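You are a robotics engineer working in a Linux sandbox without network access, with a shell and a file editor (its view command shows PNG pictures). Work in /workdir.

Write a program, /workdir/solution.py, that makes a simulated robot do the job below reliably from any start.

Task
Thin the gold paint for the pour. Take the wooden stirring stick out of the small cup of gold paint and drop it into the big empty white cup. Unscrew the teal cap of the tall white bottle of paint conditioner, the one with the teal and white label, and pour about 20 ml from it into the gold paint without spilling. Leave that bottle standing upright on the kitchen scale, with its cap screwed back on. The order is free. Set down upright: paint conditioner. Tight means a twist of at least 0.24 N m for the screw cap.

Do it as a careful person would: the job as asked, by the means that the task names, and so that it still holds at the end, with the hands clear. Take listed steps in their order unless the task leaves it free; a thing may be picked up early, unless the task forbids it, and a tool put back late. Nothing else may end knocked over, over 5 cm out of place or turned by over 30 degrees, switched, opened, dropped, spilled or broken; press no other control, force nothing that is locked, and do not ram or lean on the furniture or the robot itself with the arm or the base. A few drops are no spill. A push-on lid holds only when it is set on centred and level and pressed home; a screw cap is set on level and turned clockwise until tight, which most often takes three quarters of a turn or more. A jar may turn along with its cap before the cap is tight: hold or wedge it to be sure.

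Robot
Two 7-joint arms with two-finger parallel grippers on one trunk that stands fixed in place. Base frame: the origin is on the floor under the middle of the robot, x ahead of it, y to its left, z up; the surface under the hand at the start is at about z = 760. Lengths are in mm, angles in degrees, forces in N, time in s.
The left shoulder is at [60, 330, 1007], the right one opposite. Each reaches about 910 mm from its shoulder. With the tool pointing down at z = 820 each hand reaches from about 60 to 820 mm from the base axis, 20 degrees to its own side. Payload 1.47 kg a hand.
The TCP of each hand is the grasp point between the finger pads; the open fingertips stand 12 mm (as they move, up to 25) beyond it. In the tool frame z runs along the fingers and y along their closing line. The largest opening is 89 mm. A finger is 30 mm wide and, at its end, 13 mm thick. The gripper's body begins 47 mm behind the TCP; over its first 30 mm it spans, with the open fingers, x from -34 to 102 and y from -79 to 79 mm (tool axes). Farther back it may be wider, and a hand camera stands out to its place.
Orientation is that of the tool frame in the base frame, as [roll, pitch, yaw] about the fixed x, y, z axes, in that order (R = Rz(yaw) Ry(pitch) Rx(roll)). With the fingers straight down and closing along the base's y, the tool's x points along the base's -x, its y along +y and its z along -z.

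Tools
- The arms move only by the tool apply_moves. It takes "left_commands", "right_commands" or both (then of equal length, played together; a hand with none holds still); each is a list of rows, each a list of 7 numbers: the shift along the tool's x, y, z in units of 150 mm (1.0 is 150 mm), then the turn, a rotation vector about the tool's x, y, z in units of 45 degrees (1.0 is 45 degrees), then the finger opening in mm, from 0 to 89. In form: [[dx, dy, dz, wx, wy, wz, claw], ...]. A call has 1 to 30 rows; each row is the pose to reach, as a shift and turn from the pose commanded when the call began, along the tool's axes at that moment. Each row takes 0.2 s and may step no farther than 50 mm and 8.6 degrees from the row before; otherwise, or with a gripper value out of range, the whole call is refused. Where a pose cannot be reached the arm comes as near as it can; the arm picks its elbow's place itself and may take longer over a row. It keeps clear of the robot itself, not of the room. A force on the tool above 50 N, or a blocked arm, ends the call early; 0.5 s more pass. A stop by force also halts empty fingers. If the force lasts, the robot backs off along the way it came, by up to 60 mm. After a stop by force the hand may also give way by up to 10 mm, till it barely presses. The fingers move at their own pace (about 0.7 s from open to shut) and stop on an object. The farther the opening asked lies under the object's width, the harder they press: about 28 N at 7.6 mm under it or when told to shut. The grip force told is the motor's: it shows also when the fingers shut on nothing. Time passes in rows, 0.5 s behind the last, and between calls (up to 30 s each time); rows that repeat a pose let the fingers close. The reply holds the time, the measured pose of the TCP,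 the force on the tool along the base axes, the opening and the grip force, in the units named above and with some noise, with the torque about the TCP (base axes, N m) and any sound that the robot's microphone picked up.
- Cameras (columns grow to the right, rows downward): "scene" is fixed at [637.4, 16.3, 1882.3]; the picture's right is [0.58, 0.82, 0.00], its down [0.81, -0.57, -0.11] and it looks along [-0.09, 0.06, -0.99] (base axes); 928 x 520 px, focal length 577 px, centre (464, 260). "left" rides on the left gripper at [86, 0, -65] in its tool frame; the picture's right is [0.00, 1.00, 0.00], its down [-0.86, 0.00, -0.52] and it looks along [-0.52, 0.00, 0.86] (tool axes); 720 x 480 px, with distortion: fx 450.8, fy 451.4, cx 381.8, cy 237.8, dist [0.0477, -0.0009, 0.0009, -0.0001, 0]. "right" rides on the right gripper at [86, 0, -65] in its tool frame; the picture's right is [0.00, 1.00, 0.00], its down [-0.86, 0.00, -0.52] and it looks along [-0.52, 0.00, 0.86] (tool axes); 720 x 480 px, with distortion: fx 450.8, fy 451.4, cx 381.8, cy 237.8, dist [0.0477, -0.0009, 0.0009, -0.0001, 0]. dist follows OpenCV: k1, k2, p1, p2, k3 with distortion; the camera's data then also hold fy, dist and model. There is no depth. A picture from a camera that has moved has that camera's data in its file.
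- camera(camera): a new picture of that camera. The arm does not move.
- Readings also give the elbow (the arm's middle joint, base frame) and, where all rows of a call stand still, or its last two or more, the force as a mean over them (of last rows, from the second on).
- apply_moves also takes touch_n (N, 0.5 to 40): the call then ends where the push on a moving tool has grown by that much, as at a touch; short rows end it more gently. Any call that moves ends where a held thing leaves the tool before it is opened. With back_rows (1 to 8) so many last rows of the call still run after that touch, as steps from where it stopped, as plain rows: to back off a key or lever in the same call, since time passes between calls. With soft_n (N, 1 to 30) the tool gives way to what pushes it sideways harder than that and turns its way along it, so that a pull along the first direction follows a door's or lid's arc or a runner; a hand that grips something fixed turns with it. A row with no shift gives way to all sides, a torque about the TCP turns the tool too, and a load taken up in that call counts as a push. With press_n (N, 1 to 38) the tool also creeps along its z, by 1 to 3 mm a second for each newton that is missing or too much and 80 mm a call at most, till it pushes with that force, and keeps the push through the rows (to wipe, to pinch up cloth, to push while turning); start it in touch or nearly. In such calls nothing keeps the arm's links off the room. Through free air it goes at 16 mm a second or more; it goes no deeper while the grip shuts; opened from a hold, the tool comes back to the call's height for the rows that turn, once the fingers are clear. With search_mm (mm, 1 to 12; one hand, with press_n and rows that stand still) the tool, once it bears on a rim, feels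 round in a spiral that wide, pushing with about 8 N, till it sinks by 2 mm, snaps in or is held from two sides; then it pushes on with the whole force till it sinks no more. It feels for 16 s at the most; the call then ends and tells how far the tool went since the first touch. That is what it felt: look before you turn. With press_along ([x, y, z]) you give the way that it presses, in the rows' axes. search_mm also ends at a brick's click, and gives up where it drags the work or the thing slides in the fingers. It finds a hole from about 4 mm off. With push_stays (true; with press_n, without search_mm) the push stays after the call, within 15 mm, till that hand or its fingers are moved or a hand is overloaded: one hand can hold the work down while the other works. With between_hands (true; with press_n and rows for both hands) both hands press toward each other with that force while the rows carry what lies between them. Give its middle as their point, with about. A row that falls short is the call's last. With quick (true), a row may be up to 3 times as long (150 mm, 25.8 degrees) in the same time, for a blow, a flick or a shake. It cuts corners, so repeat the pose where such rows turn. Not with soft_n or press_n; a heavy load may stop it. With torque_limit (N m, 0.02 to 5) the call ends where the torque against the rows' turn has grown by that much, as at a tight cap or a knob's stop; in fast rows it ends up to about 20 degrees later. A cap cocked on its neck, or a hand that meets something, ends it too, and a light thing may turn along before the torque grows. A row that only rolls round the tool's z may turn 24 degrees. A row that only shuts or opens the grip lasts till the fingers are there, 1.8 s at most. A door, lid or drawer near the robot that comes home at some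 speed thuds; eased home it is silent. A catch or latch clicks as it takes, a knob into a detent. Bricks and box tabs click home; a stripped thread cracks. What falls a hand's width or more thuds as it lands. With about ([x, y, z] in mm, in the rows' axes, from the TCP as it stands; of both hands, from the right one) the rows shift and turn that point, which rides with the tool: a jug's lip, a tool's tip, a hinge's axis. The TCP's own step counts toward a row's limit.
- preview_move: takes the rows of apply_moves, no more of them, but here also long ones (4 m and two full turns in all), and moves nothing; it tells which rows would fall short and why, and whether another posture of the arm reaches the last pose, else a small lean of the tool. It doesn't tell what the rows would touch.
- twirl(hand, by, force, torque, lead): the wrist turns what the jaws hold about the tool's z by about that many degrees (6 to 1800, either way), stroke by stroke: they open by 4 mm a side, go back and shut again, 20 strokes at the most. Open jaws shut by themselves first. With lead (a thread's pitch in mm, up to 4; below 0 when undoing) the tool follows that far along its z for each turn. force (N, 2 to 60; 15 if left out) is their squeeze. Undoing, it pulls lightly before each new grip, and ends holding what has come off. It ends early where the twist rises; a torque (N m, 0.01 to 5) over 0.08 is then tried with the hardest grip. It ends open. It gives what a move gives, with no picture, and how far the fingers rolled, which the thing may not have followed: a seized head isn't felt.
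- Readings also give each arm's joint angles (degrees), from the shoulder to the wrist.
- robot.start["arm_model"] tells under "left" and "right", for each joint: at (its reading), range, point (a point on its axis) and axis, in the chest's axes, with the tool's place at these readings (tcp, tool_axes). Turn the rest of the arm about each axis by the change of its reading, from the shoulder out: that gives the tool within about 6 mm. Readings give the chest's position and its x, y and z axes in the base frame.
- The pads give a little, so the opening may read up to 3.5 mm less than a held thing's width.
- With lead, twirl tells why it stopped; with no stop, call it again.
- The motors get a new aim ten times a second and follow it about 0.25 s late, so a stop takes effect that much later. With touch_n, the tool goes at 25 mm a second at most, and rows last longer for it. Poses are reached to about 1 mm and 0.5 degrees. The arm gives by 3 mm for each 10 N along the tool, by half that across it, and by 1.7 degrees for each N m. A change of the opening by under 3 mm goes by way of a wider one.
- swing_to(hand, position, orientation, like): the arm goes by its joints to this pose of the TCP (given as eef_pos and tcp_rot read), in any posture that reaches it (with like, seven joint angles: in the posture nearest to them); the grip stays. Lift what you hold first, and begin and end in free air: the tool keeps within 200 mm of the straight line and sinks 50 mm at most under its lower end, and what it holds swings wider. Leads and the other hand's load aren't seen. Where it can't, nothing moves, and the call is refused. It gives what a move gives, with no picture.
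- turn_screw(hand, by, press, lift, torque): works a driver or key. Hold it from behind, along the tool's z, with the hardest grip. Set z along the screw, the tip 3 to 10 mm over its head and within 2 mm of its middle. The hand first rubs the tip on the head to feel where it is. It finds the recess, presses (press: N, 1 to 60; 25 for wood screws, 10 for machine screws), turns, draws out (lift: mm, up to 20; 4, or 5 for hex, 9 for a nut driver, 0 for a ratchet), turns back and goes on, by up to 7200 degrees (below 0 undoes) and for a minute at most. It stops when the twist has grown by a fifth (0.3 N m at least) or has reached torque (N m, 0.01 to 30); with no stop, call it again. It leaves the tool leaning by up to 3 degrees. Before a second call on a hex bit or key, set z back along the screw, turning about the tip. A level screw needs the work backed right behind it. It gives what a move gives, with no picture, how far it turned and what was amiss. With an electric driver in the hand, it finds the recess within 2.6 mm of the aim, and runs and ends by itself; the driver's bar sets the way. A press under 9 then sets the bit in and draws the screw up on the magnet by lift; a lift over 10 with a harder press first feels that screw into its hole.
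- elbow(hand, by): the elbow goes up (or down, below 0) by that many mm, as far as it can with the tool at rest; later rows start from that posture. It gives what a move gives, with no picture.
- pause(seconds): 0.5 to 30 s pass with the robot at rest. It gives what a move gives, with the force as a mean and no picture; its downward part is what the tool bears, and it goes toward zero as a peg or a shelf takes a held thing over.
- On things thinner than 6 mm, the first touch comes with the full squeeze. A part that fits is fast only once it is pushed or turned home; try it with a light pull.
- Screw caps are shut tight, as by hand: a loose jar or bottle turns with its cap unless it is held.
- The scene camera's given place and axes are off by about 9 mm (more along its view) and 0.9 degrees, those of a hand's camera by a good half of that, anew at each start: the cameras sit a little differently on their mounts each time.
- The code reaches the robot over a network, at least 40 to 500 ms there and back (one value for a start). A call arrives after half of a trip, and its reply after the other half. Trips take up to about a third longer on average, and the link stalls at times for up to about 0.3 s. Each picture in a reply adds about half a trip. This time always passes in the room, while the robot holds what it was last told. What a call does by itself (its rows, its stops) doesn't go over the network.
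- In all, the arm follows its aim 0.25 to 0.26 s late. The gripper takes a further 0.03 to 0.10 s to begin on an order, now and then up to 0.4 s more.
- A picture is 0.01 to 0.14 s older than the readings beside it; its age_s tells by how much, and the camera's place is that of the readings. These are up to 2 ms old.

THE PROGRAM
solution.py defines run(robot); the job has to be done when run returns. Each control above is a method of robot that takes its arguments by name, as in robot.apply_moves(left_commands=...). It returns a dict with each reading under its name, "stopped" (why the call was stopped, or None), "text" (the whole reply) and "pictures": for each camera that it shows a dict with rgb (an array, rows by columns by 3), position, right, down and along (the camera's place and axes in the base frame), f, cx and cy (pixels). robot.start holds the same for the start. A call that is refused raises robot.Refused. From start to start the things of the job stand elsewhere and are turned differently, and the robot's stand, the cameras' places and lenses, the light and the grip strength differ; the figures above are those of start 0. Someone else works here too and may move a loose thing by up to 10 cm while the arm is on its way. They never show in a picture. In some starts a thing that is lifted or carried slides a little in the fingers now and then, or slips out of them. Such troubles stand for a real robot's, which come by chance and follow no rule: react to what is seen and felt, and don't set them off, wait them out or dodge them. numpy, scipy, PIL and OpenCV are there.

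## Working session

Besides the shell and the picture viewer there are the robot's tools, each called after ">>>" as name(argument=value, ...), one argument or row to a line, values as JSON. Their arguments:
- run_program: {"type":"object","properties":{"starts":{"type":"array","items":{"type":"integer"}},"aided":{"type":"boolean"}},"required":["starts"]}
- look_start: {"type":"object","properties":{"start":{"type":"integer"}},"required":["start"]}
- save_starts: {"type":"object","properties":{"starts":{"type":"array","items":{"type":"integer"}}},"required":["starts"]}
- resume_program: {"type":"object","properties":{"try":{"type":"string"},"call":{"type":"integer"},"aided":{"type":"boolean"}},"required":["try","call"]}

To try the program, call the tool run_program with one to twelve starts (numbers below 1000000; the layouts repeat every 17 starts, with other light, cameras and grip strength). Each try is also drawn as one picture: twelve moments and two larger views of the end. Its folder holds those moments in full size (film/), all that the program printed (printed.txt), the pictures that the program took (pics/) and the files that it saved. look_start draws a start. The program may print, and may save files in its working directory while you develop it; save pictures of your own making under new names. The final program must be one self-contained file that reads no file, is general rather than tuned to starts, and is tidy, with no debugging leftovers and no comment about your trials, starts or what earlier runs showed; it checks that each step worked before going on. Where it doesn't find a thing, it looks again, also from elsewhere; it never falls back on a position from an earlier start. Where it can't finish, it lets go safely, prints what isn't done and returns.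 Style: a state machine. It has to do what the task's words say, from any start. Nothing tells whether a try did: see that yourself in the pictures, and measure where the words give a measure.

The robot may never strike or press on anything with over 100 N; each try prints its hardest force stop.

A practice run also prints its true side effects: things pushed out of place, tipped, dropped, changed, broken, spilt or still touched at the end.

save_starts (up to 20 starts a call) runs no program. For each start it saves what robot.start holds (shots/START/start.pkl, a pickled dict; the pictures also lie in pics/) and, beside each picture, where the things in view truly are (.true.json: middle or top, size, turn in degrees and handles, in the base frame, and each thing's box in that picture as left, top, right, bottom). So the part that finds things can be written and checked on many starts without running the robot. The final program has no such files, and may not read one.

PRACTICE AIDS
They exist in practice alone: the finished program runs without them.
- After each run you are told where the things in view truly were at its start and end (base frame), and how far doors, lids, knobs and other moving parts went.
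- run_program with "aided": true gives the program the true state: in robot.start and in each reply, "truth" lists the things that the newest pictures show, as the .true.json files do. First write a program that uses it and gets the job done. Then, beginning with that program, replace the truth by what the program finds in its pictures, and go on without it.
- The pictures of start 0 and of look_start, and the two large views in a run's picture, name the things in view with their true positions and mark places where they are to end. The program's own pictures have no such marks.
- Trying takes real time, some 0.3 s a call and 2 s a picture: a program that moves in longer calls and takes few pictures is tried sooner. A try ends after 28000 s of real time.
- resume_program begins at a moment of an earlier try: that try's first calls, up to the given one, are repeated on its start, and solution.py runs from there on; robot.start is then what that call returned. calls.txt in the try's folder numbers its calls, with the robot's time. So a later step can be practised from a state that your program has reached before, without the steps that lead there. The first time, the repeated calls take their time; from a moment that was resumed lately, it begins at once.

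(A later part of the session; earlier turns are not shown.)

View /tmp/a.png

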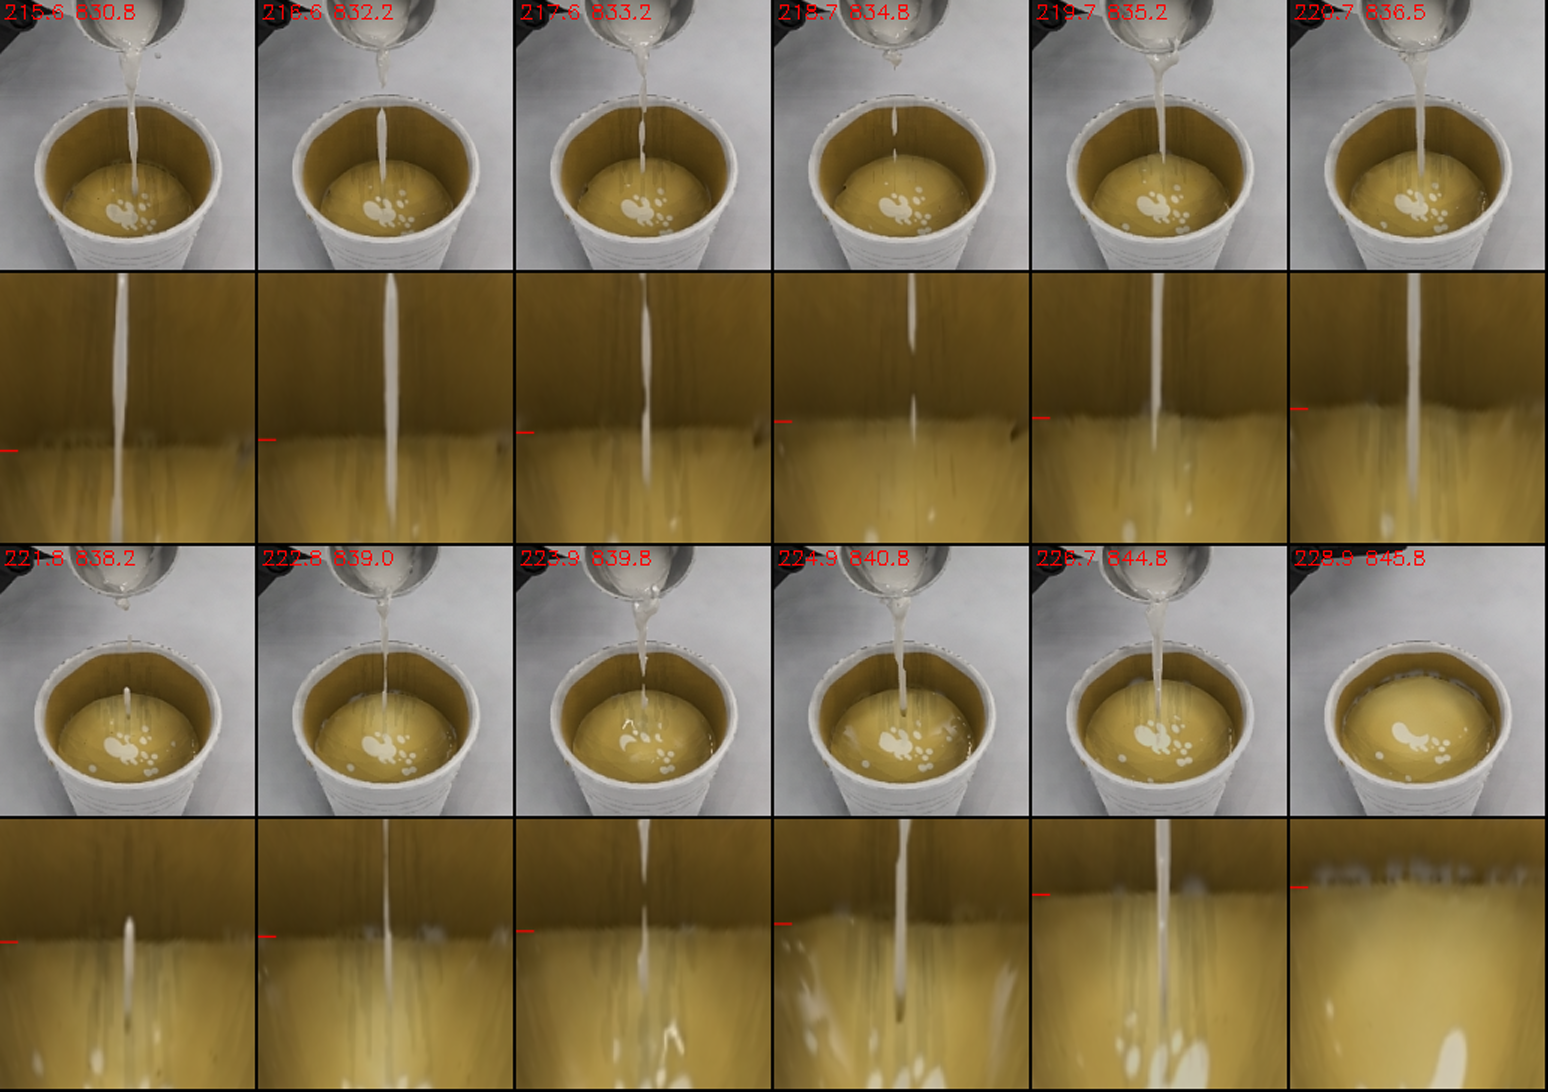

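```bash
cd /workdir/runs/012_start32; awk '$1>200 && $1<240' moves.txt | cut -c1-150; sed -n 1,5p calls.txt; grep -n camera calls.txt | sed -n 30,40p; cat pics/$(ls pics | grep json | sed -n 40p)
```

```text
 201.0   481 l call [910.8, 167.4, 960.6] [-97.1, 89.9, -120.1] F[0.1, -0.4, -6.1] op 84.7 28 q[15, 59, -10, 59, 154, 32, 32]
 204.6   485 l call [911.4, 168.8, 909.7] [90.0, 19.8, 67.5] F[-0.7, 0.0, -6.2] op 84.7 28 q[26, 68, -32, 60, 166, 39, -30]
 205.7   486 r call [822.4, -2.4, 928.3] [-179.4, -68.3, 58.4] F[-0.6, 0.0, -0.9] op 51.6 0 q[-16, 76, 66, 68, -4, 14, -67]
 207.5   508 l call [912.6, 174.3, 900.6] [89.8, 11.0, 66.9] F[-0.4, 0.2, -7.5] op 84.7 28 q[26, 70, -34, 59, 167, 41, -37]
 208.5   528 l call [913.8, 174.0, 900.9] [90.0, 10.4, 66.9] F[0.3, -0.7, -6.7] op 84.7 29 q[26, 70, -34, 59, 167, 41, -37]
 209.5   551 l call [914.0, 173.4, 901.6] [90.0, 9.8, 66.9] F[-0.3, 0.3, -6.5] op 84.7 28 q[26, 70, -34, 59, 167, 41, -38]
 210.6   575 l call [913.5, 173.2, 900.8] [90.2, 8.7, 66.9] F[0.1, -0.2, -5.2] op 84.7 28 q[27, 70, -37, 59, 168, 41, -37]
 212.4   619 l call [913.4, 174.1, 900.5] [89.8, 8.3, 66.9] F[-0.5, 0.6, -6.8] op 84.7 28 q[27, 71, -37, 59, 168, 41, -38]
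 213.4   643 l call [913.7, 173.1, 901.0] [90.0, 7.2, 66.9] F[-0.3, -0.1, -5.8] op 84.7 28 q[28, 71, -37, 59, 168, 41, -39]
 214.5   671 l call [912.7, 174.4, 901.6] [90.0, 7.2, 66.9] F[-0.6, 0.3, -6.7] op 84.7 28 q[28, 70, -37, 60, 168, 41, -39]
 215.5   703 l call [914.2, 173.0, 900.8] [89.9, 6.0, 67.3] F[0.4, -0.5, -5.3] op 84.7 28 q[28, 71, -37, 58, 169, 41, -40]
 216.5   736 l call [913.8, 173.9, 901.1] [90.2, 6.1, 66.9] F[0.1, 0.0, -6.4] op 84.7 28 q[28, 71, -37, 59, 168, 41, -39]
 217.5   767 l call [913.8, 173.9, 900.8] [90.2, 6.1, 66.9] F[-0.7, 0.4, -7.1] op 84.7 27 q[28, 71, -37, 59, 168, 41, -39]
 218.6   802 l call [912.7, 173.9, 901.5] [89.7, 6.3, 66.8] F[0.2, -0.4, -6.1] op 84.7 28 q[28, 70, -37, 60, 168, 42, -40]
 219.6   841 l call [913.6, 174.0, 900.1] [90.1, 5.8, 67.4] F[0.0, 0.1, -5.1] op 84.7 28 q[28, 71, -37, 59, 168, 41, -40]
 220.6   884 l call [913.7, 173.0, 901.4] [90.0, 5.6, 66.9] F[0.8, 0.6, -5.9] op 84.7 28 q[28, 71, -37, 59, 168, 41, -40]
 221.7   930 l call [913.7, 174.1, 900.7] [90.0, 6.1, 66.9] F[-0.5, -0.6, -6.6] op 84.7 28 q[28, 71, -37, 59, 168, 41, -40]
 222.7   970 l call [913.8, 173.3, 901.3] [89.8, 5.8, 66.9] F[-0.8, 0.4, -6.0] op 84.7 28 q[28, 71, -37, 59, 168, 41, -40]
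 223.8  1008 l call [913.1, 173.4, 901.0] [90.3, 5.3, 67.0] F[-0.4, -0.1, -5.6] op 84.7 28 q[28, 70, -37, 59, 168, 41, -40]
 224.8  1050 l call [913.2, 174.7, 900.8] [90.1, 5.1, 67.0] F[-0.9, -0.7, -5.8] op 84.7 28 q[28, 70, -37, 59, 168, 41, -40]
 226.6  1122 l call [913.6, 173.9, 900.5] [89.8, 4.9, 67.0] F[-0.2, 0.4, -6.4] op 84.7 28 q[28, 71, -37, 59, 168, 41, -41]
 228.8  1190 l call [913.4, 174.1, 906.8] [90.0, 18.3, 67.1] F[-0.2, -0.7, -6.1] op 84.7 28 q[26, 68, -33, 59, 166, 40, -30]
 233.0  1225 l call [914.0, 173.6, 961.2] [50.9, 89.6, 27.7] F[-0.1, 1.0, -4.9] op 84.7 28 q[14, 59, -10, 58, 153, 33, 32]
 235.1  1244 l call [844.7, 201.6, 961.5] [154.6, 89.8, 131.6] F[0.0, 0.2, -6.0] op 84.7 28 q[15, 42, -11, 88, 156, 44, 26]
 236.7  1257 l call [775.9, 233.5, 961.5] [-42.0, 89.7, -64.9] F[0.9, 0.0, -5.5] op 84.7 28 q[13, 30, -12, 108, 155, 53, 22]
 238.4  1265 r call [822.9, -2.0, 1079.1] [-179.4, -68.2, 58.4] F[-0.1, 0.2, 0.2] op 51.6 0 q[-13, 62, 63, 60, -2, 25, -56]
1 2.2 s swing_to
2 3.3 s pause
3 3.4 s camera
4 6.4 s swing_to
5 7.5 s pause
133:133 205.8 s camera
135:135 207.6 s camera
137:137 208.6 s camera
139:139 209.6 s camera
141:141 210.7 s camera
143:143 212.5 s camera
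145:145 213.5 s camera
147:147 214.6 s camera
149:149 215.6 s camera
151:151 216.6 s camera
153:153 217.6 s camera
{"position": [807.5, -27.2, 1033.1], "right": [0.8565, -0.5162, -0.0025], "down": [-0.4128, -0.6819, -0.6039], "along": [0.31, 0.5182, -0.7971], "f": 450.8, "cx": 381.8, "cy": 237.8, "fy": 451.4, "dist": [0.0477, -0.0009, 0.0009, -0.0001, 0], "model": "radial", "age_s": 0.045}
```

```bash
cd /workdir/runs/012_start32; cat printed.txt | grep -v "^dose" | cut -c1-220; grep -n "pause" moves.txt | sed -n 1,30p | cut -c1-130
```

```text
== calibrate 0.0
mount right [3.441, 5.064, 13.226, 0.337, 0.177, -0.268]
mount left [3.026, -1.574, -0.636, 0.051, 0.407, 0.002]
== take_stick 27.2
gold [873.8  81.6 858. ] level 831.75 stick (array([ 833.8,   53.9,  901. , -144.9,   56.1,   46.1]), 0.543187241428765)
== drop_stick 50.9
big cup [ 502. -200.  878.]
== take_bottle 69.0
bottle [403.2 189.6 760. ] [ -0.2  -4.6 123.8]
bottle [403.2 190.2 760. ] [ 0.1  0.2 70.5]
== set_on_scale 95.9
set down [538.9  19.5 905.6] 85.2
== unscrew 110.8
cap [ 538.1   18.8 1000. ] 1002.2926322333863
hold [ 0.8 -1.2  0.3]
   >> 149.1 fingers rolled: -370.0
   >> 149.1 stopped: it has come off its thread and is still held
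== put_cap_down 149.1
cap down [ 647.7 -139.6  784.6]
== weigh 165.9
grams 624
grams 624
poured 0.0
== carry_to_paint 176.5
hold [ 0.8 -1.1  0.3]
spout [873.5  81.1 858. ] -23.01724125944085
== pour 201.0
aim [873.5  81.1 858. ] [-97.3   1.7  -0.7] 0.9902088
== stand_up 226.6
after V 23.3
== set_on_scale 236.7
set down [539.5  19.4 905.7] 84.7
== weigh 259.0
grams 598
grams 598
poured 26.0
== take_cap 262.6
cap [ 645.8 -138.5  778. ] 778.5280991668734
== screw_on 279.0
hold [ 0.1 -0.2  0.8]
mouth [539.1  18.1 997. ] 0.9308833 held (array([-0.1,  0. ,  7.1, -0.6]), 0.9158004655653247) [-0.   0.   7.2] [539.   19.7 905.3]
touched True [ 0.3 -0.   0.4]
== tighten 292.4
   >> 329.7 fingers rolled: 358.0
   >> 329.7 stopped: the twist at the wrist rose to the torque asked for
cap [ 539.1   18.  1000. ] 1001.6865768577348
tight True 1001.6865768577348 1002.1023512909719
== clear_hands 333.8
Not done: 20 ml poured.
```

```bash
cd /workdir/runs; for d in 011_start{1,2,13,14} 012_start*; do echo "--- $d"; grep -E "^mouth|^touched|^felt|^tight|^cap \[|went|search|felt" $d/printed.txt | tail -n +2 | cut -c1-210; done
```

```text
--- 011_start1
cap [ 598.3 -190.7  778. ] 779.3416382076549
mouth [489. -31. 997.] 0.9676425 held (array([-0.3, -0.1,  7.7, -0.9]), 0.9633101135880936) [-0.1 -0.   7.2] [489.1 -30.6 906.2]
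touched True [-0.8 -0.1 10.9]
   >> 363.8 the right tool went since the first touch: [1.2, 0.5, -10.6]
felt in [0.8 0.6 0.2]
cap [ 488.4  -31.6 1000. ] 1001.1996631482414
tight True 1001.1996631482414 1001.5335518717231
--- 011_start2
cap [ 441.3 -186.2  778. ] 779.2831473874326
mouth [492.5 -35.  997. ] 0.97343427 held (array([ 0. , -0.2,  5.5, -0. ]), 0.7182039944330908) [-0.  -0.   6.9] [490.8 -32.1 905.8]
touched True [1.  0.1 9.9]
   >> 330.9 the right tool went since the first touch: [0.8, 0.6, -10.4]
felt in [ 2.4  1.  -0.3]
cap [ 492.5  -34.9 1000. ] 1001.6856195592816
tight True 1001.6856195592816 1001.6630148581244
--- 011_start13
cap [ 597.3 -238.5  778. ] 779.5883280316616
mouth [488.8 -82.2 997. ] 0.96052647 held (array([ 0.8,  0.9,  6. , -0.3]), 0.9030399068472486) [ 0.4 -0.   6.9] [487.7 -79.6 906.7]
touched True [-0.3 -0.2 11. ]
   >> 334.4 the right tool went since the first touch: [1.1, 1.6, -10.6]
felt in [1.4 1.3 0.2]
cap [ 488.3  -82.7 1000. ] 1002.1099214966933
tight True 1002.1099214966933 1001.826855237748
--- 011_start14
cap [ 403.8 -136.7  778. ] 778.6735610487254
mouth [539.5  16.5 997. ] 0.9806992 held (array([ 1. , -0.4,  6.4,  0.9]), 1.0121423404407828) [1.4 0.  6.7] [537.2  20.2 906. ]
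touched True [ 0.6 -0.5 11.1]
   >> 323.1 the right tool went since the first touch: [1.3, 0.5, -10.5]
felt in [ 2.3 -0.   0.1]
cap [ 539.1   15.6 1000. ] 1001.5105020993864
tight True 1001.5105020993864 1001.3962465175259
--- 012_start17
cap [ 589.7 -142.9  778. ] 779.5880174589756
mouth [538.6  19.8 997. ] 0.84550893 held (array([1. , 1.3, 5.7, 4.1]), 1.8882965961744063) [ 0.1 -0.   7.9] [540.   19.2 906.8]
touched True [ 0.  -0.1  0.4]
cap [ 539.    19.1 1000. ] 1002.2220650164945
tight True 1002.2220650164945 1002.4056545052414
--- 012_start21
cap [ 413.9 -192.   778. ] 779.5192798174633
mouth [486.9 -29.9 997. ] 0.97344077 held (array([ 0.4, -0.2,  6.8,  1.1]), 0.7891189946664781) [ 0.4 -0.   8. ] [489.  -30.9 905.7]
touched True [-0.   0.3 10.1]
   >> 314.9 the right tool went since the first touch: [3.1, -2.8, 0.7]
felt in [ 3.1 -2.9  0.3]
cap [ 486.9  -30.  1000. ] 1001.516092026459
tight True 1001.516092026459 1001.0163697779866
--- 012_start22
cap [ 307.5 -189.   778. ] 780.947716522524
mouth [438.5 -29.2 997. ] 0.93185854 held (array([ 1.6, -0.1,  7.5,  1.2]), 0.7601306794656101) [0.6 0.  8.7] [438.9 -29.8 906.4]
touched True [ 1.  -0.4 11.2]
   >> 369.8 the right tool went since the first touch: [2.9, 4.9, 0.7]
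felt in [3.6 5.1 1.2]
cap [ 438.3  -28.8 1000. ] 1002.5203293866435
tight True 1002.5203293866435 1002.3552093919486
--- 012_start23
cap [ 436.7 -187.3  778. ] 780.3039111991994
mouth [486.9 -29.2 997. ] 0.95419395 held (array([ 0.8, -0.7,  5.2,  1.4]), 0.9244789075719437) [-0.1  0.   7. ] [487.4 -29.5 905.6]
touched True [ 0.3  0.6 11.1]
   >> 296.7 the right tool went since the first touch: [0.1, -1.9, -10.7]
felt in [ 0.4 -1.1  0.1]
cap [ 486.8  -29.8 1000. ] 1002.3654938151714
tight True 1002.3654938151714 1002.508191802355
--- 012_start24
cap [ 526.6 -190.5  778. ] 780.1344094861875
mouth [536.8 -29.2 997. ] 0.9565344 held (array([1. , 0.1, 5.5, 0. ]), 0.7134017907314847) [ 0.3 -0.   6.9] [537.7 -30.  906.4]
touched True [0.4 0.1 0.3]
cap [ 536.9  -29.2 1000. ] 1002.6225003634373
tight True 1002.6225003634373 1002.4843754300264
--- 012_start25
cap [ 415.9 -140.9  778. ] 780.6941805243201
mouth [486.2  20.9 997. ] 0.87603474 held (array([ 1.3,  0.9,  4.7, -0.1]), 0.9387182137129297) [0.2 0.  6.8] [487.7  20.3 905.7]
touched True [-0.2  0.9  0.4]
cap [ 486.3   20.8 1000. ] 1002.5449368741004
tight True 1002.5449368741004 1002.8874598333691
--- 012_start26
cap [ 598.2 -138.6  778. ] 779.875981011596
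mouth [488.5  21.6 997. ] 0.9590169 held (array([ 0.1,  0.5,  6.7, -0. ]), 0.506904755094218) [-0.4  0.   8.1] [489.6  20.2 907.2]
touched True [0.4 0.3 0.1]
cap [ 488.9   21.9 1000. ] 1002.2105499522227
tight True 1002.2105499522227 1002.4019827850547
--- 012_start27
cap [ 375.8 -427.3  778. ] 779.0469878712381
mouth [488.6 -30.5 997. ] 0.9699415 held (array([0.2, 0. , 5.4, 0.7]), 0.7821409547896674) [ 0.1 -0.   7. ] [489.8 -30.3 906.3]
touched True [ 0.3 -0.1 10.9]
   >> 384.9 the right tool went since the first touch: [2.1, -1.2, 0.1]
felt in [ 2.6 -0.9 -0. ]
cap [ 488.6  -30.4 1000. ] 1001.3572909071927
tight True 1001.3572909071927 1001.5864244086208
--- 012_start28
cap [ 530.2 -241.6  778. ] 780.2994039633386
mouth [538.5 -79.9 997. ] 0.94020593 held (array([-0. ,  1.1,  6.5, -0.7]), 0.7526419379810512) [-0.4 -0.   7.5] [538.8 -79.6 906.6]
touched True [0.1 0.3 0.5]
cap [ 538.5  -80.1 1000. ] 1003.0866883325918
tight True 1003.0866883325918 1003.4702539572249
--- 012_start29
cap [ 649.7 -190.1  778. ] 779.422565631825
mouth [540.7 -30.4 997. ] 0.9581131 held (array([-0.5,  1.1,  4.7,  0.8]), 0.6847336264762247) [-0.2 -0.   8.7] [539.3 -30.  906.3]
touched True [-0.3 -0.3 11.8]
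   >> 347.3 the right tool went since the first touch: [0.3, 2.2, -10.3]
felt in [0.5 1.9 1.3]
cap [ 540.4  -30.  1000. ] 1002.4677104015091
tight True 1002.4677104015091 1002.2695394728223
--- 012_start32
cap [ 645.8 -138.5  778. ] 778.5280991668734
mouth [539.1  18.1 997. ] 0.9308833 held (array([-0.1,  0. ,  7.1, -0.6]), 0.9158004655653247) [-0.   0.   7.2] [539.   19.7 905.3]
touched True [ 0.3 -0.   0.4]
cap [ 539.1   18.  1000. ] 1001.6865768577348
tight True 1001.6865768577348 1002.1023512909719
--- 012_start33
cap [ 360.7 -368.5  778. ] 779.4017944777922
mouth [485.2 -30.7 997. ] 0.9711062 held (array([1.2, 1.2, 4.8, 3.3]), 1.7383001934264766) [ 0.3 -0.   7.3] [486.4 -30.2 906. ]
touched True [ 0.1 -0.7 10.8]
   >> 323.3 the right tool went since the first touch: [0.0, 0.5, -10.6]
felt in [0.1 0.8 0.1]
cap [ 485.2  -30.8 1000. ] 1001.9937926006389
tight True 1001.9937926006389 1001.7125530586424
```

```bash
cd /workdir/runs; for k in 21 22 27 23 29; do echo "--- $k"; t=$(grep "== tighten" 012_start$k/printed.txt | awk '{print $3}'); awk -v t=$t '$1>t-22 && $1<t+45' 012_start$k/moves.txt | tail -n 7 | cut -c1-120; done; grep -E "rolled" 012_start*/printed.txt | awk '{printf "%s ", $NF}'
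```

```text
--- 21
 350.1  1812 r call [487.8, -29.8, 1059.7] [-179.9, -0.1, 34.9] F[-0.2, -0.4, 0.4] op 52.1 0 q[-85, -21, 108, 91, 20, 83
 351.1  1817 r call [487.7, -30.3, 1080.6] [-179.9, -0.2, 34.9] F[-0.9, 0.9, 0.7] op 52.1 0 q[-86, -21, 107, 87, 20, 86,
 353.0  1824 r call [428.8, -229.6, 1081.1] [-179.8, -0.2, 35.0] F[-0.5, -0.1, -0.5] op 52.1 0 q[-93, 38, 128, 115, -28,
 354.0  1827 l call [489.3, -30.6, 905.7] [34.3, 89.9, -27.6] F[-0.1, 0.4, 0.0] op 88.7 0 q[31, 18, -4, 142, 144, 74, 13
 355.6  1829 l call [477.6, -9.9, 905.6] [43.5, 89.9, -18.3] F[-0.9, -0.1, 0.1] op 88.7 0 q[29, 15, -5, 146, 141, 75, 13
 357.0  1830 l call [448.5, 43.0, 906.3] [43.3, 89.9, -18.5] F[0.0, -0.2, -0.4] op 88.7 0 q[25, 9, -8, 155, 134, 80, 12]
 359.0  1832 l call [449.8, 42.7, 1128.5] [89.8, 89.9, 27.9] F[0.3, -0.3, 0.5] op 88.7 0 q[27, -28, -4, 148, 122, 47, 45
--- 22
 351.7  1454 r call [439.1, -30.0, 1023.9] [-180.0, -0.1, 38.5] F[0.3, 0.2, 0.1] op 35.3 28 q[-43, 8, 85, 106, -8, 73, 6
 369.8  1536 r call [441.7, -24.5, 1013.9] [-179.8, 0.5, 37.4] F[-4.5, -5.6, 8.9] op 35.3 28 q[-35, 11, 79, 106, -11, 73
 408.2  1675 r call [438.3, -28.6, 1010.1] [-179.9, -0.4, 88.9] F[-0.6, 0.6, -0.1] op 52.3 0 q[-7, 2, 46, 108, -1, 70, -
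 409.2  1680 r call [438.3, -28.6, 1010.1] [-179.9, -0.4, 88.9] F[-0.4, 0.2, 0.6] op 52.3 0 q[-7, 2, 46, 108, -1, 70, -5
 411.6  1689 r call [437.8, -28.6, 1060.2] [179.9, -0.1, 38.3] F[0.7, -0.1, 0.8] op 52.3 0 q[-5, 1, 44, 101, -1, 78, 1]
 412.8  1694 r call [437.8, -28.9, 1059.7] [180.0, 0.0, 38.4] F[0.1, 0.7, 0.0] op 52.3 0 q[-5, 1, 44, 101, -1, 78, 1]
 414.1  1701 r call [438.0, -28.9, 1079.4] [180.0, 0.0, 38.4] F[-0.2, 0.0, 0.5] op 52.3 0 q[-5, 1, 44, 97, -1, 82, 1]
--- 27
 366.7  2039 r call [488.8, -30.6, 1021.9] [179.9, 0.1, 34.7] F[0.0, 0.3, 0.6] op 35.0 28 q[-30, 32, 83, 95, -32, 82, 22
 384.9  2102 r call [491.1, -31.4, 1011.0] [-179.6, -0.4, 34.5] F[-3.1, 2.8, 6.7] op 35.0 28 q[-30, 30, 81, 97, -30, 79,
 422.1  2205 r call [489.2, -30.3, 1007.4] [-179.8, 0.2, 88.1] F[-0.4, -0.3, 0.2] op 51.9 0 q[-13, 15, 54, 99, -12, 73, 
 423.1  2209 r call [489.2, -30.3, 1007.4] [-179.8, 0.2, 88.1] F[0.2, 0.0, 0.0] op 51.9 0 q[-13, 15, 54, 99, -12, 73, -4
 425.5  2216 r call [490.4, -30.8, 1060.4] [-179.9, 0.0, 34.9] F[0.0, -0.9, 0.0] op 51.9 0 q[-6, 12, 46, 91, -9, 81, 6]
 426.8  2220 r call [490.3, -30.7, 1060.1] [-179.9, 0.0, 35.1] F[0.1, -0.9, 0.8] op 51.9 0 q[-6, 12, 46, 91, -9, 81, 6]
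 428.4  2225 r call [489.4, -31.7, 1079.0] [-179.9, 0.0, 35.1] F[0.4, 0.9, -0.1] op 51.9 0 q[-6, 12, 46, 87, -9, 84, 6]
--- 23
 330.2  2026 r call [486.5, -30.2, 1059.5] [180.0, 0.1, 35.2] F[0.3, 0.4, 0.0] op 52.5 0 q[-86, -20, 110, 91, 18, 83, -1
 331.2  2030 r call [486.5, -29.4, 1080.5] [180.0, 0.0, 35.2] F[-0.2, -0.2, 0.1] op 52.5 0 q[-87, -20, 110, 87, 19, 86, 
 333.0  2035 r call [425.6, -227.8, 1080.9] [179.9, -0.1, 35.2] F[0.9, 0.7, 0.3] op 52.5 0 q[-92, 38, 129, 116, -29, 90,
 333.9  2037 l call [487.2, -30.0, 905.7] [48.9, 89.9, -13.2] F[0.2, 0.0, -0.4] op 89.0 0 q[29, 17, -2, 142, 143, 73, 13
 335.3  2039 l call [475.8, -8.5, 904.8] [67.9, 89.9, 5.8] F[-0.3, -0.5, -0.4] op 89.0 0 q[28, 15, -3, 146, 141, 75, 13]
 336.7  2040 l call [447.6, 43.7, 906.5] [61.7, 89.9, -0.4] F[0.8, -0.7, 0.3] op 89.0 0 q[23, 9, -7, 155, 134, 80, 12]
 339.4  2043 l call [448.8, 44.8, 1127.5] [46.8, 89.9, -15.3] F[0.2, -0.4, 0.3] op 89.0 0 q[25, -28, -2, 149, 122, 48, 4
--- 29
 381.1  2147 r call [539.4, -28.4, 1060.0] [179.8, -0.1, 32.2] F[-0.4, 0.7, 0.3] op 52.5 0 q[-99, -36, 107, 77, 34, 91, 
 382.3  2150 r call [539.7, -28.9, 1060.0] [179.8, -0.2, 32.0] F[-0.2, -0.1, 0.2] op 52.5 0 q[-99, -36, 107, 77, 34, 91,
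 383.7  2155 r call [538.5, -29.4, 1079.8] [180.0, 0.0, 31.9] F[0.7, -0.1, -0.8] op 52.5 0 q[-101, -36, 107, 73, 34, 94,
 385.8  2161 r call [480.6, -231.1, 1080.2] [179.9, -0.3, 32.1] F[-0.5, -0.8, 0.4] op 52.5 0 q[-62, -24, 61, 108, 21, 85
 387.0  2164 l call [539.3, -29.6, 906.3] [-179.0, 89.8, 122.3] F[-0.1, -0.2, -0.7] op 88.9 0 q[17, 22, 8, 133, 143, 68,
 388.6  2165 l call [527.1, -9.4, 906.3] [-177.7, 89.8, 123.6] F[0.3, 0.0, -0.4] op 88.9 0 q[16, 20, 7, 137, 141, 70, 12
 390.4  2167 l call [495.9, 42.6, 906.4] [-179.8, 89.8, 121.5] F[-0.6, 0.7, 1.2] op 88.9 0 q[12, 14, 5, 147, 136, 75, 12
-510.0 321.0 -380.0 321.0 -510.0 358.0 -510.0 322.0 -370.0 358.0 -510.0 358.0 -510.0 321.0 -510.0 358.0 -370.0 358.0 -510.0 322.0 -370.0 358.0 -510.0 358.0 
```

```bash
cd /workdir/dev; df -h /workdir | tail -1; du -sh /workdir/runs; cat > simdose.py <<'E'
import numpy as np
rng=np.random.default_rng(0)
def seen(v): return np.interp(v,[0,1,3,9,14,16.5,18.5,20,30],[0,-2,.8,8,12.3,14,17,18.3,28.3])+rng.normal(0,.5)
def trial(LO,HI,K,WAIT,WIN):
    trip=rng.uniform(.04,.5)*1.3; on=rng.normal(82.95,.2); S=dict(t=0,v=0,a=79.)
    def run(dt,to=None):
        for _ in range(int(dt/.02)):
            if to is not None: S['a']+=np.clip((to-S['a'])*.02/.25,-25*.02,25*.02)
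            S['v']+=1.9*max(0,S['a']-on-S['v']/32)**1.6*.02; S['t']+=.02
    tilt=79;rec=[];changed=0;n=0
    while tilt<92:
        run(trip/2); v=seen(S['v']); now=S['t']; w=S['a']-on>.25; run(trip+.1); n+=1
        step=.7
        if rec or w:
            rec.append((now,v+1.7))
            if len(rec)==1: changed=now
            T,V=np.array([r for r in rec if r[0]>now-WIN]).T
            rate=np.clip(np.polyfit(T,V,1)[0],0,4) if len(T)>2 else 0
            per=np.ptp(T)/max(len(T)-1,1)
            if rec[-1][1]+(.5+per)*rate>20: break
            step=0
            if now-changed>WAIT and not LO<rate<HI: step=np.clip(K*((LO+HI)/2-rate),-.4,.5); changed=now
        if step: tilt+=step; run(trip/2); run(.7,tilt+rng.normal(0,.2)); run(trip/2)
        else: run(.2)
    run(trip/2); run(1,72)
    return S['v']+.3,now-rec[0][0],n
for p in [(1,2.2,.35,3,4),(.9,2,.3,3,4),(.8,2.2,.3,3.5,4),(1.2,2.4,.35,3,4),(.7,1.7,.35,3,4)]:
    r=np.array([trial(*p) for _ in range(400)]); print(p,r.mean(0).round(1),r[:,0].std().round(2),np.percentile(r[:,0],[0,2,98,100]).round(1),r[:,1].max())
E
python3 simdose.py
```

```text
/dev/vda        252G  2.4G   79G   3% /
813M	/workdir/runs
(1, 2.2, 0.35, 3, 4) [20.2 16.7 27.7] 0.93 [18.3 18.8 22.6 23.7] 23.460000000000594
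(0.9, 2, 0.3, 3, 4) [20.  18.3 28.6] 0.78 [18.1 18.7 22.  23.2] 25.74000000000095
(0.8, 2.2, 0.3, 3.5, 4) [19.9 18.6 31.4] 0.75 [18.4 18.7 21.8 23.1] 29.100000000000218
(1.2, 2.4, 0.35, 3, 4) [20.2 15.3 26.3] 1.1 [17.9 18.7 23.6 24.3] 22.379999999999896
(0.7, 1.7, 0.35, 3, 4) [19.9 20.3 31.8] 0.77 [18.3 18.7 22.  22.8] 28.80000000000134
```

```bash
cd /workdir/runs; for d in 010_start* 011_start* 012_start*; do echo "$d $(grep -E "^set down" $d/printed.txt | awk '{gsub(/\]/,""); printf "%s/%s ", $(NF-1), $NF}') mouth $(grep -E '^aim' $d/printed.txt | sed 's/.*\] \[/[/' | cut -c1-22) $(grep -E '^cap down' $d/printed.txt | awk '{print $NF}') $(grep -E '^[a-z_]+: ' $d/printed.txt | head -2 | tr '\n' ';')"; done
```

```text
010_start0  mouth aim [873.2  81.4 858. 
aim [873.3  81.2 858. 
aim [873.1  81.3 858.   screw_on: the cap and the bottle's mouth aren't both to be seen;screw_on: the cap and the bottle's mouth aren't both to be seen;
010_start13  mouth aim [823.3 -19.2 858. 
aim [823.4 -19.  858. 
aim [823.4 -19.2 858.   screw_on: the cap and the bottle's mouth aren't both to be seen;screw_on: the cap and the bottle's mouth aren't both to be seen;
010_start14  mouth aim [873.8  82.3 858. 
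aim [873.7  82.3 858. 
aim [873.6  82.2 858.   screw_on: the cap didn't go onto the neck;
010_start3  mouth aim [774.1  32.8 858. 
aim [773.9  32.8 858. 
aim [774.3  32.6 858.   
011_start0  mouth  784.9] carry_to_paint: the bottle slipped out of the fingers;recover_bottle: the bottle is lost;
011_start1  mouth [-96.5   2.1   0.6] 0. 784.7] 
011_start11  mouth   take_stick: the stick isn't to be seen in the gold paint;take_stick: the stick isn't to be seen in the gold paint;
011_start13  mouth [-98.3   3.7   0. ] 0. 784.7] 
011_start14  mouth [-96.9   3.1   4.3] 0. 784.6] 
011_start2  mouth [-93.2   2.5  -1.4] 0. 784.7] 
012_start17 905.9/84.8 906.8/84.9  mouth [-97.6   1.6  -1.5] 0. 784.6] 
012_start21 905.3/84.4 905.6/84.5  mouth [-98.7   2.9  -1.5] 0. 784.7] 
012_start22 906.1/84.1 906.4/84.0  mouth [-97.3   3.4   0.1] 0. 784.9] 
012_start23 905.6/84.7 905.5/84.6  mouth [-98.6   4.6  -0.8] 0. 784.7] 
012_start24 906.3/84.0 906.5/83.5  mouth [-97.4   3.8  -1.7] 0. 784.8] 
012_start25 905.9/82.9 905.7/82.5  mouth [-99.9   3.3  -1.7] 0. 784.8] 
012_start26 906.8/83.4 907.2/82.7  mouth [-96.    3.1  -1.5] 0. 784.7] 
012_start27 905.6/85.5 906.1/85.3  mouth [-98.7   2.2  -1.2] 0. 784.8] 
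012_start28 905.9/85.4 907.3/84.9  mouth [-100.9    4.9   -2. ] 784.7] 
012_start29 906.3/85.3 911.4/85.0  mouth [-92.7   4.2  -0.9] 0. 784.7] 
012_start32 905.6/85.2 905.7/84.7  mouth [-97.3   1.7  -0.7] 0. 784.6] 
012_start33 905./82.9 905.9/82.5  mouth [-99.3   2.7  -0.4] 0. 784.6] 
```

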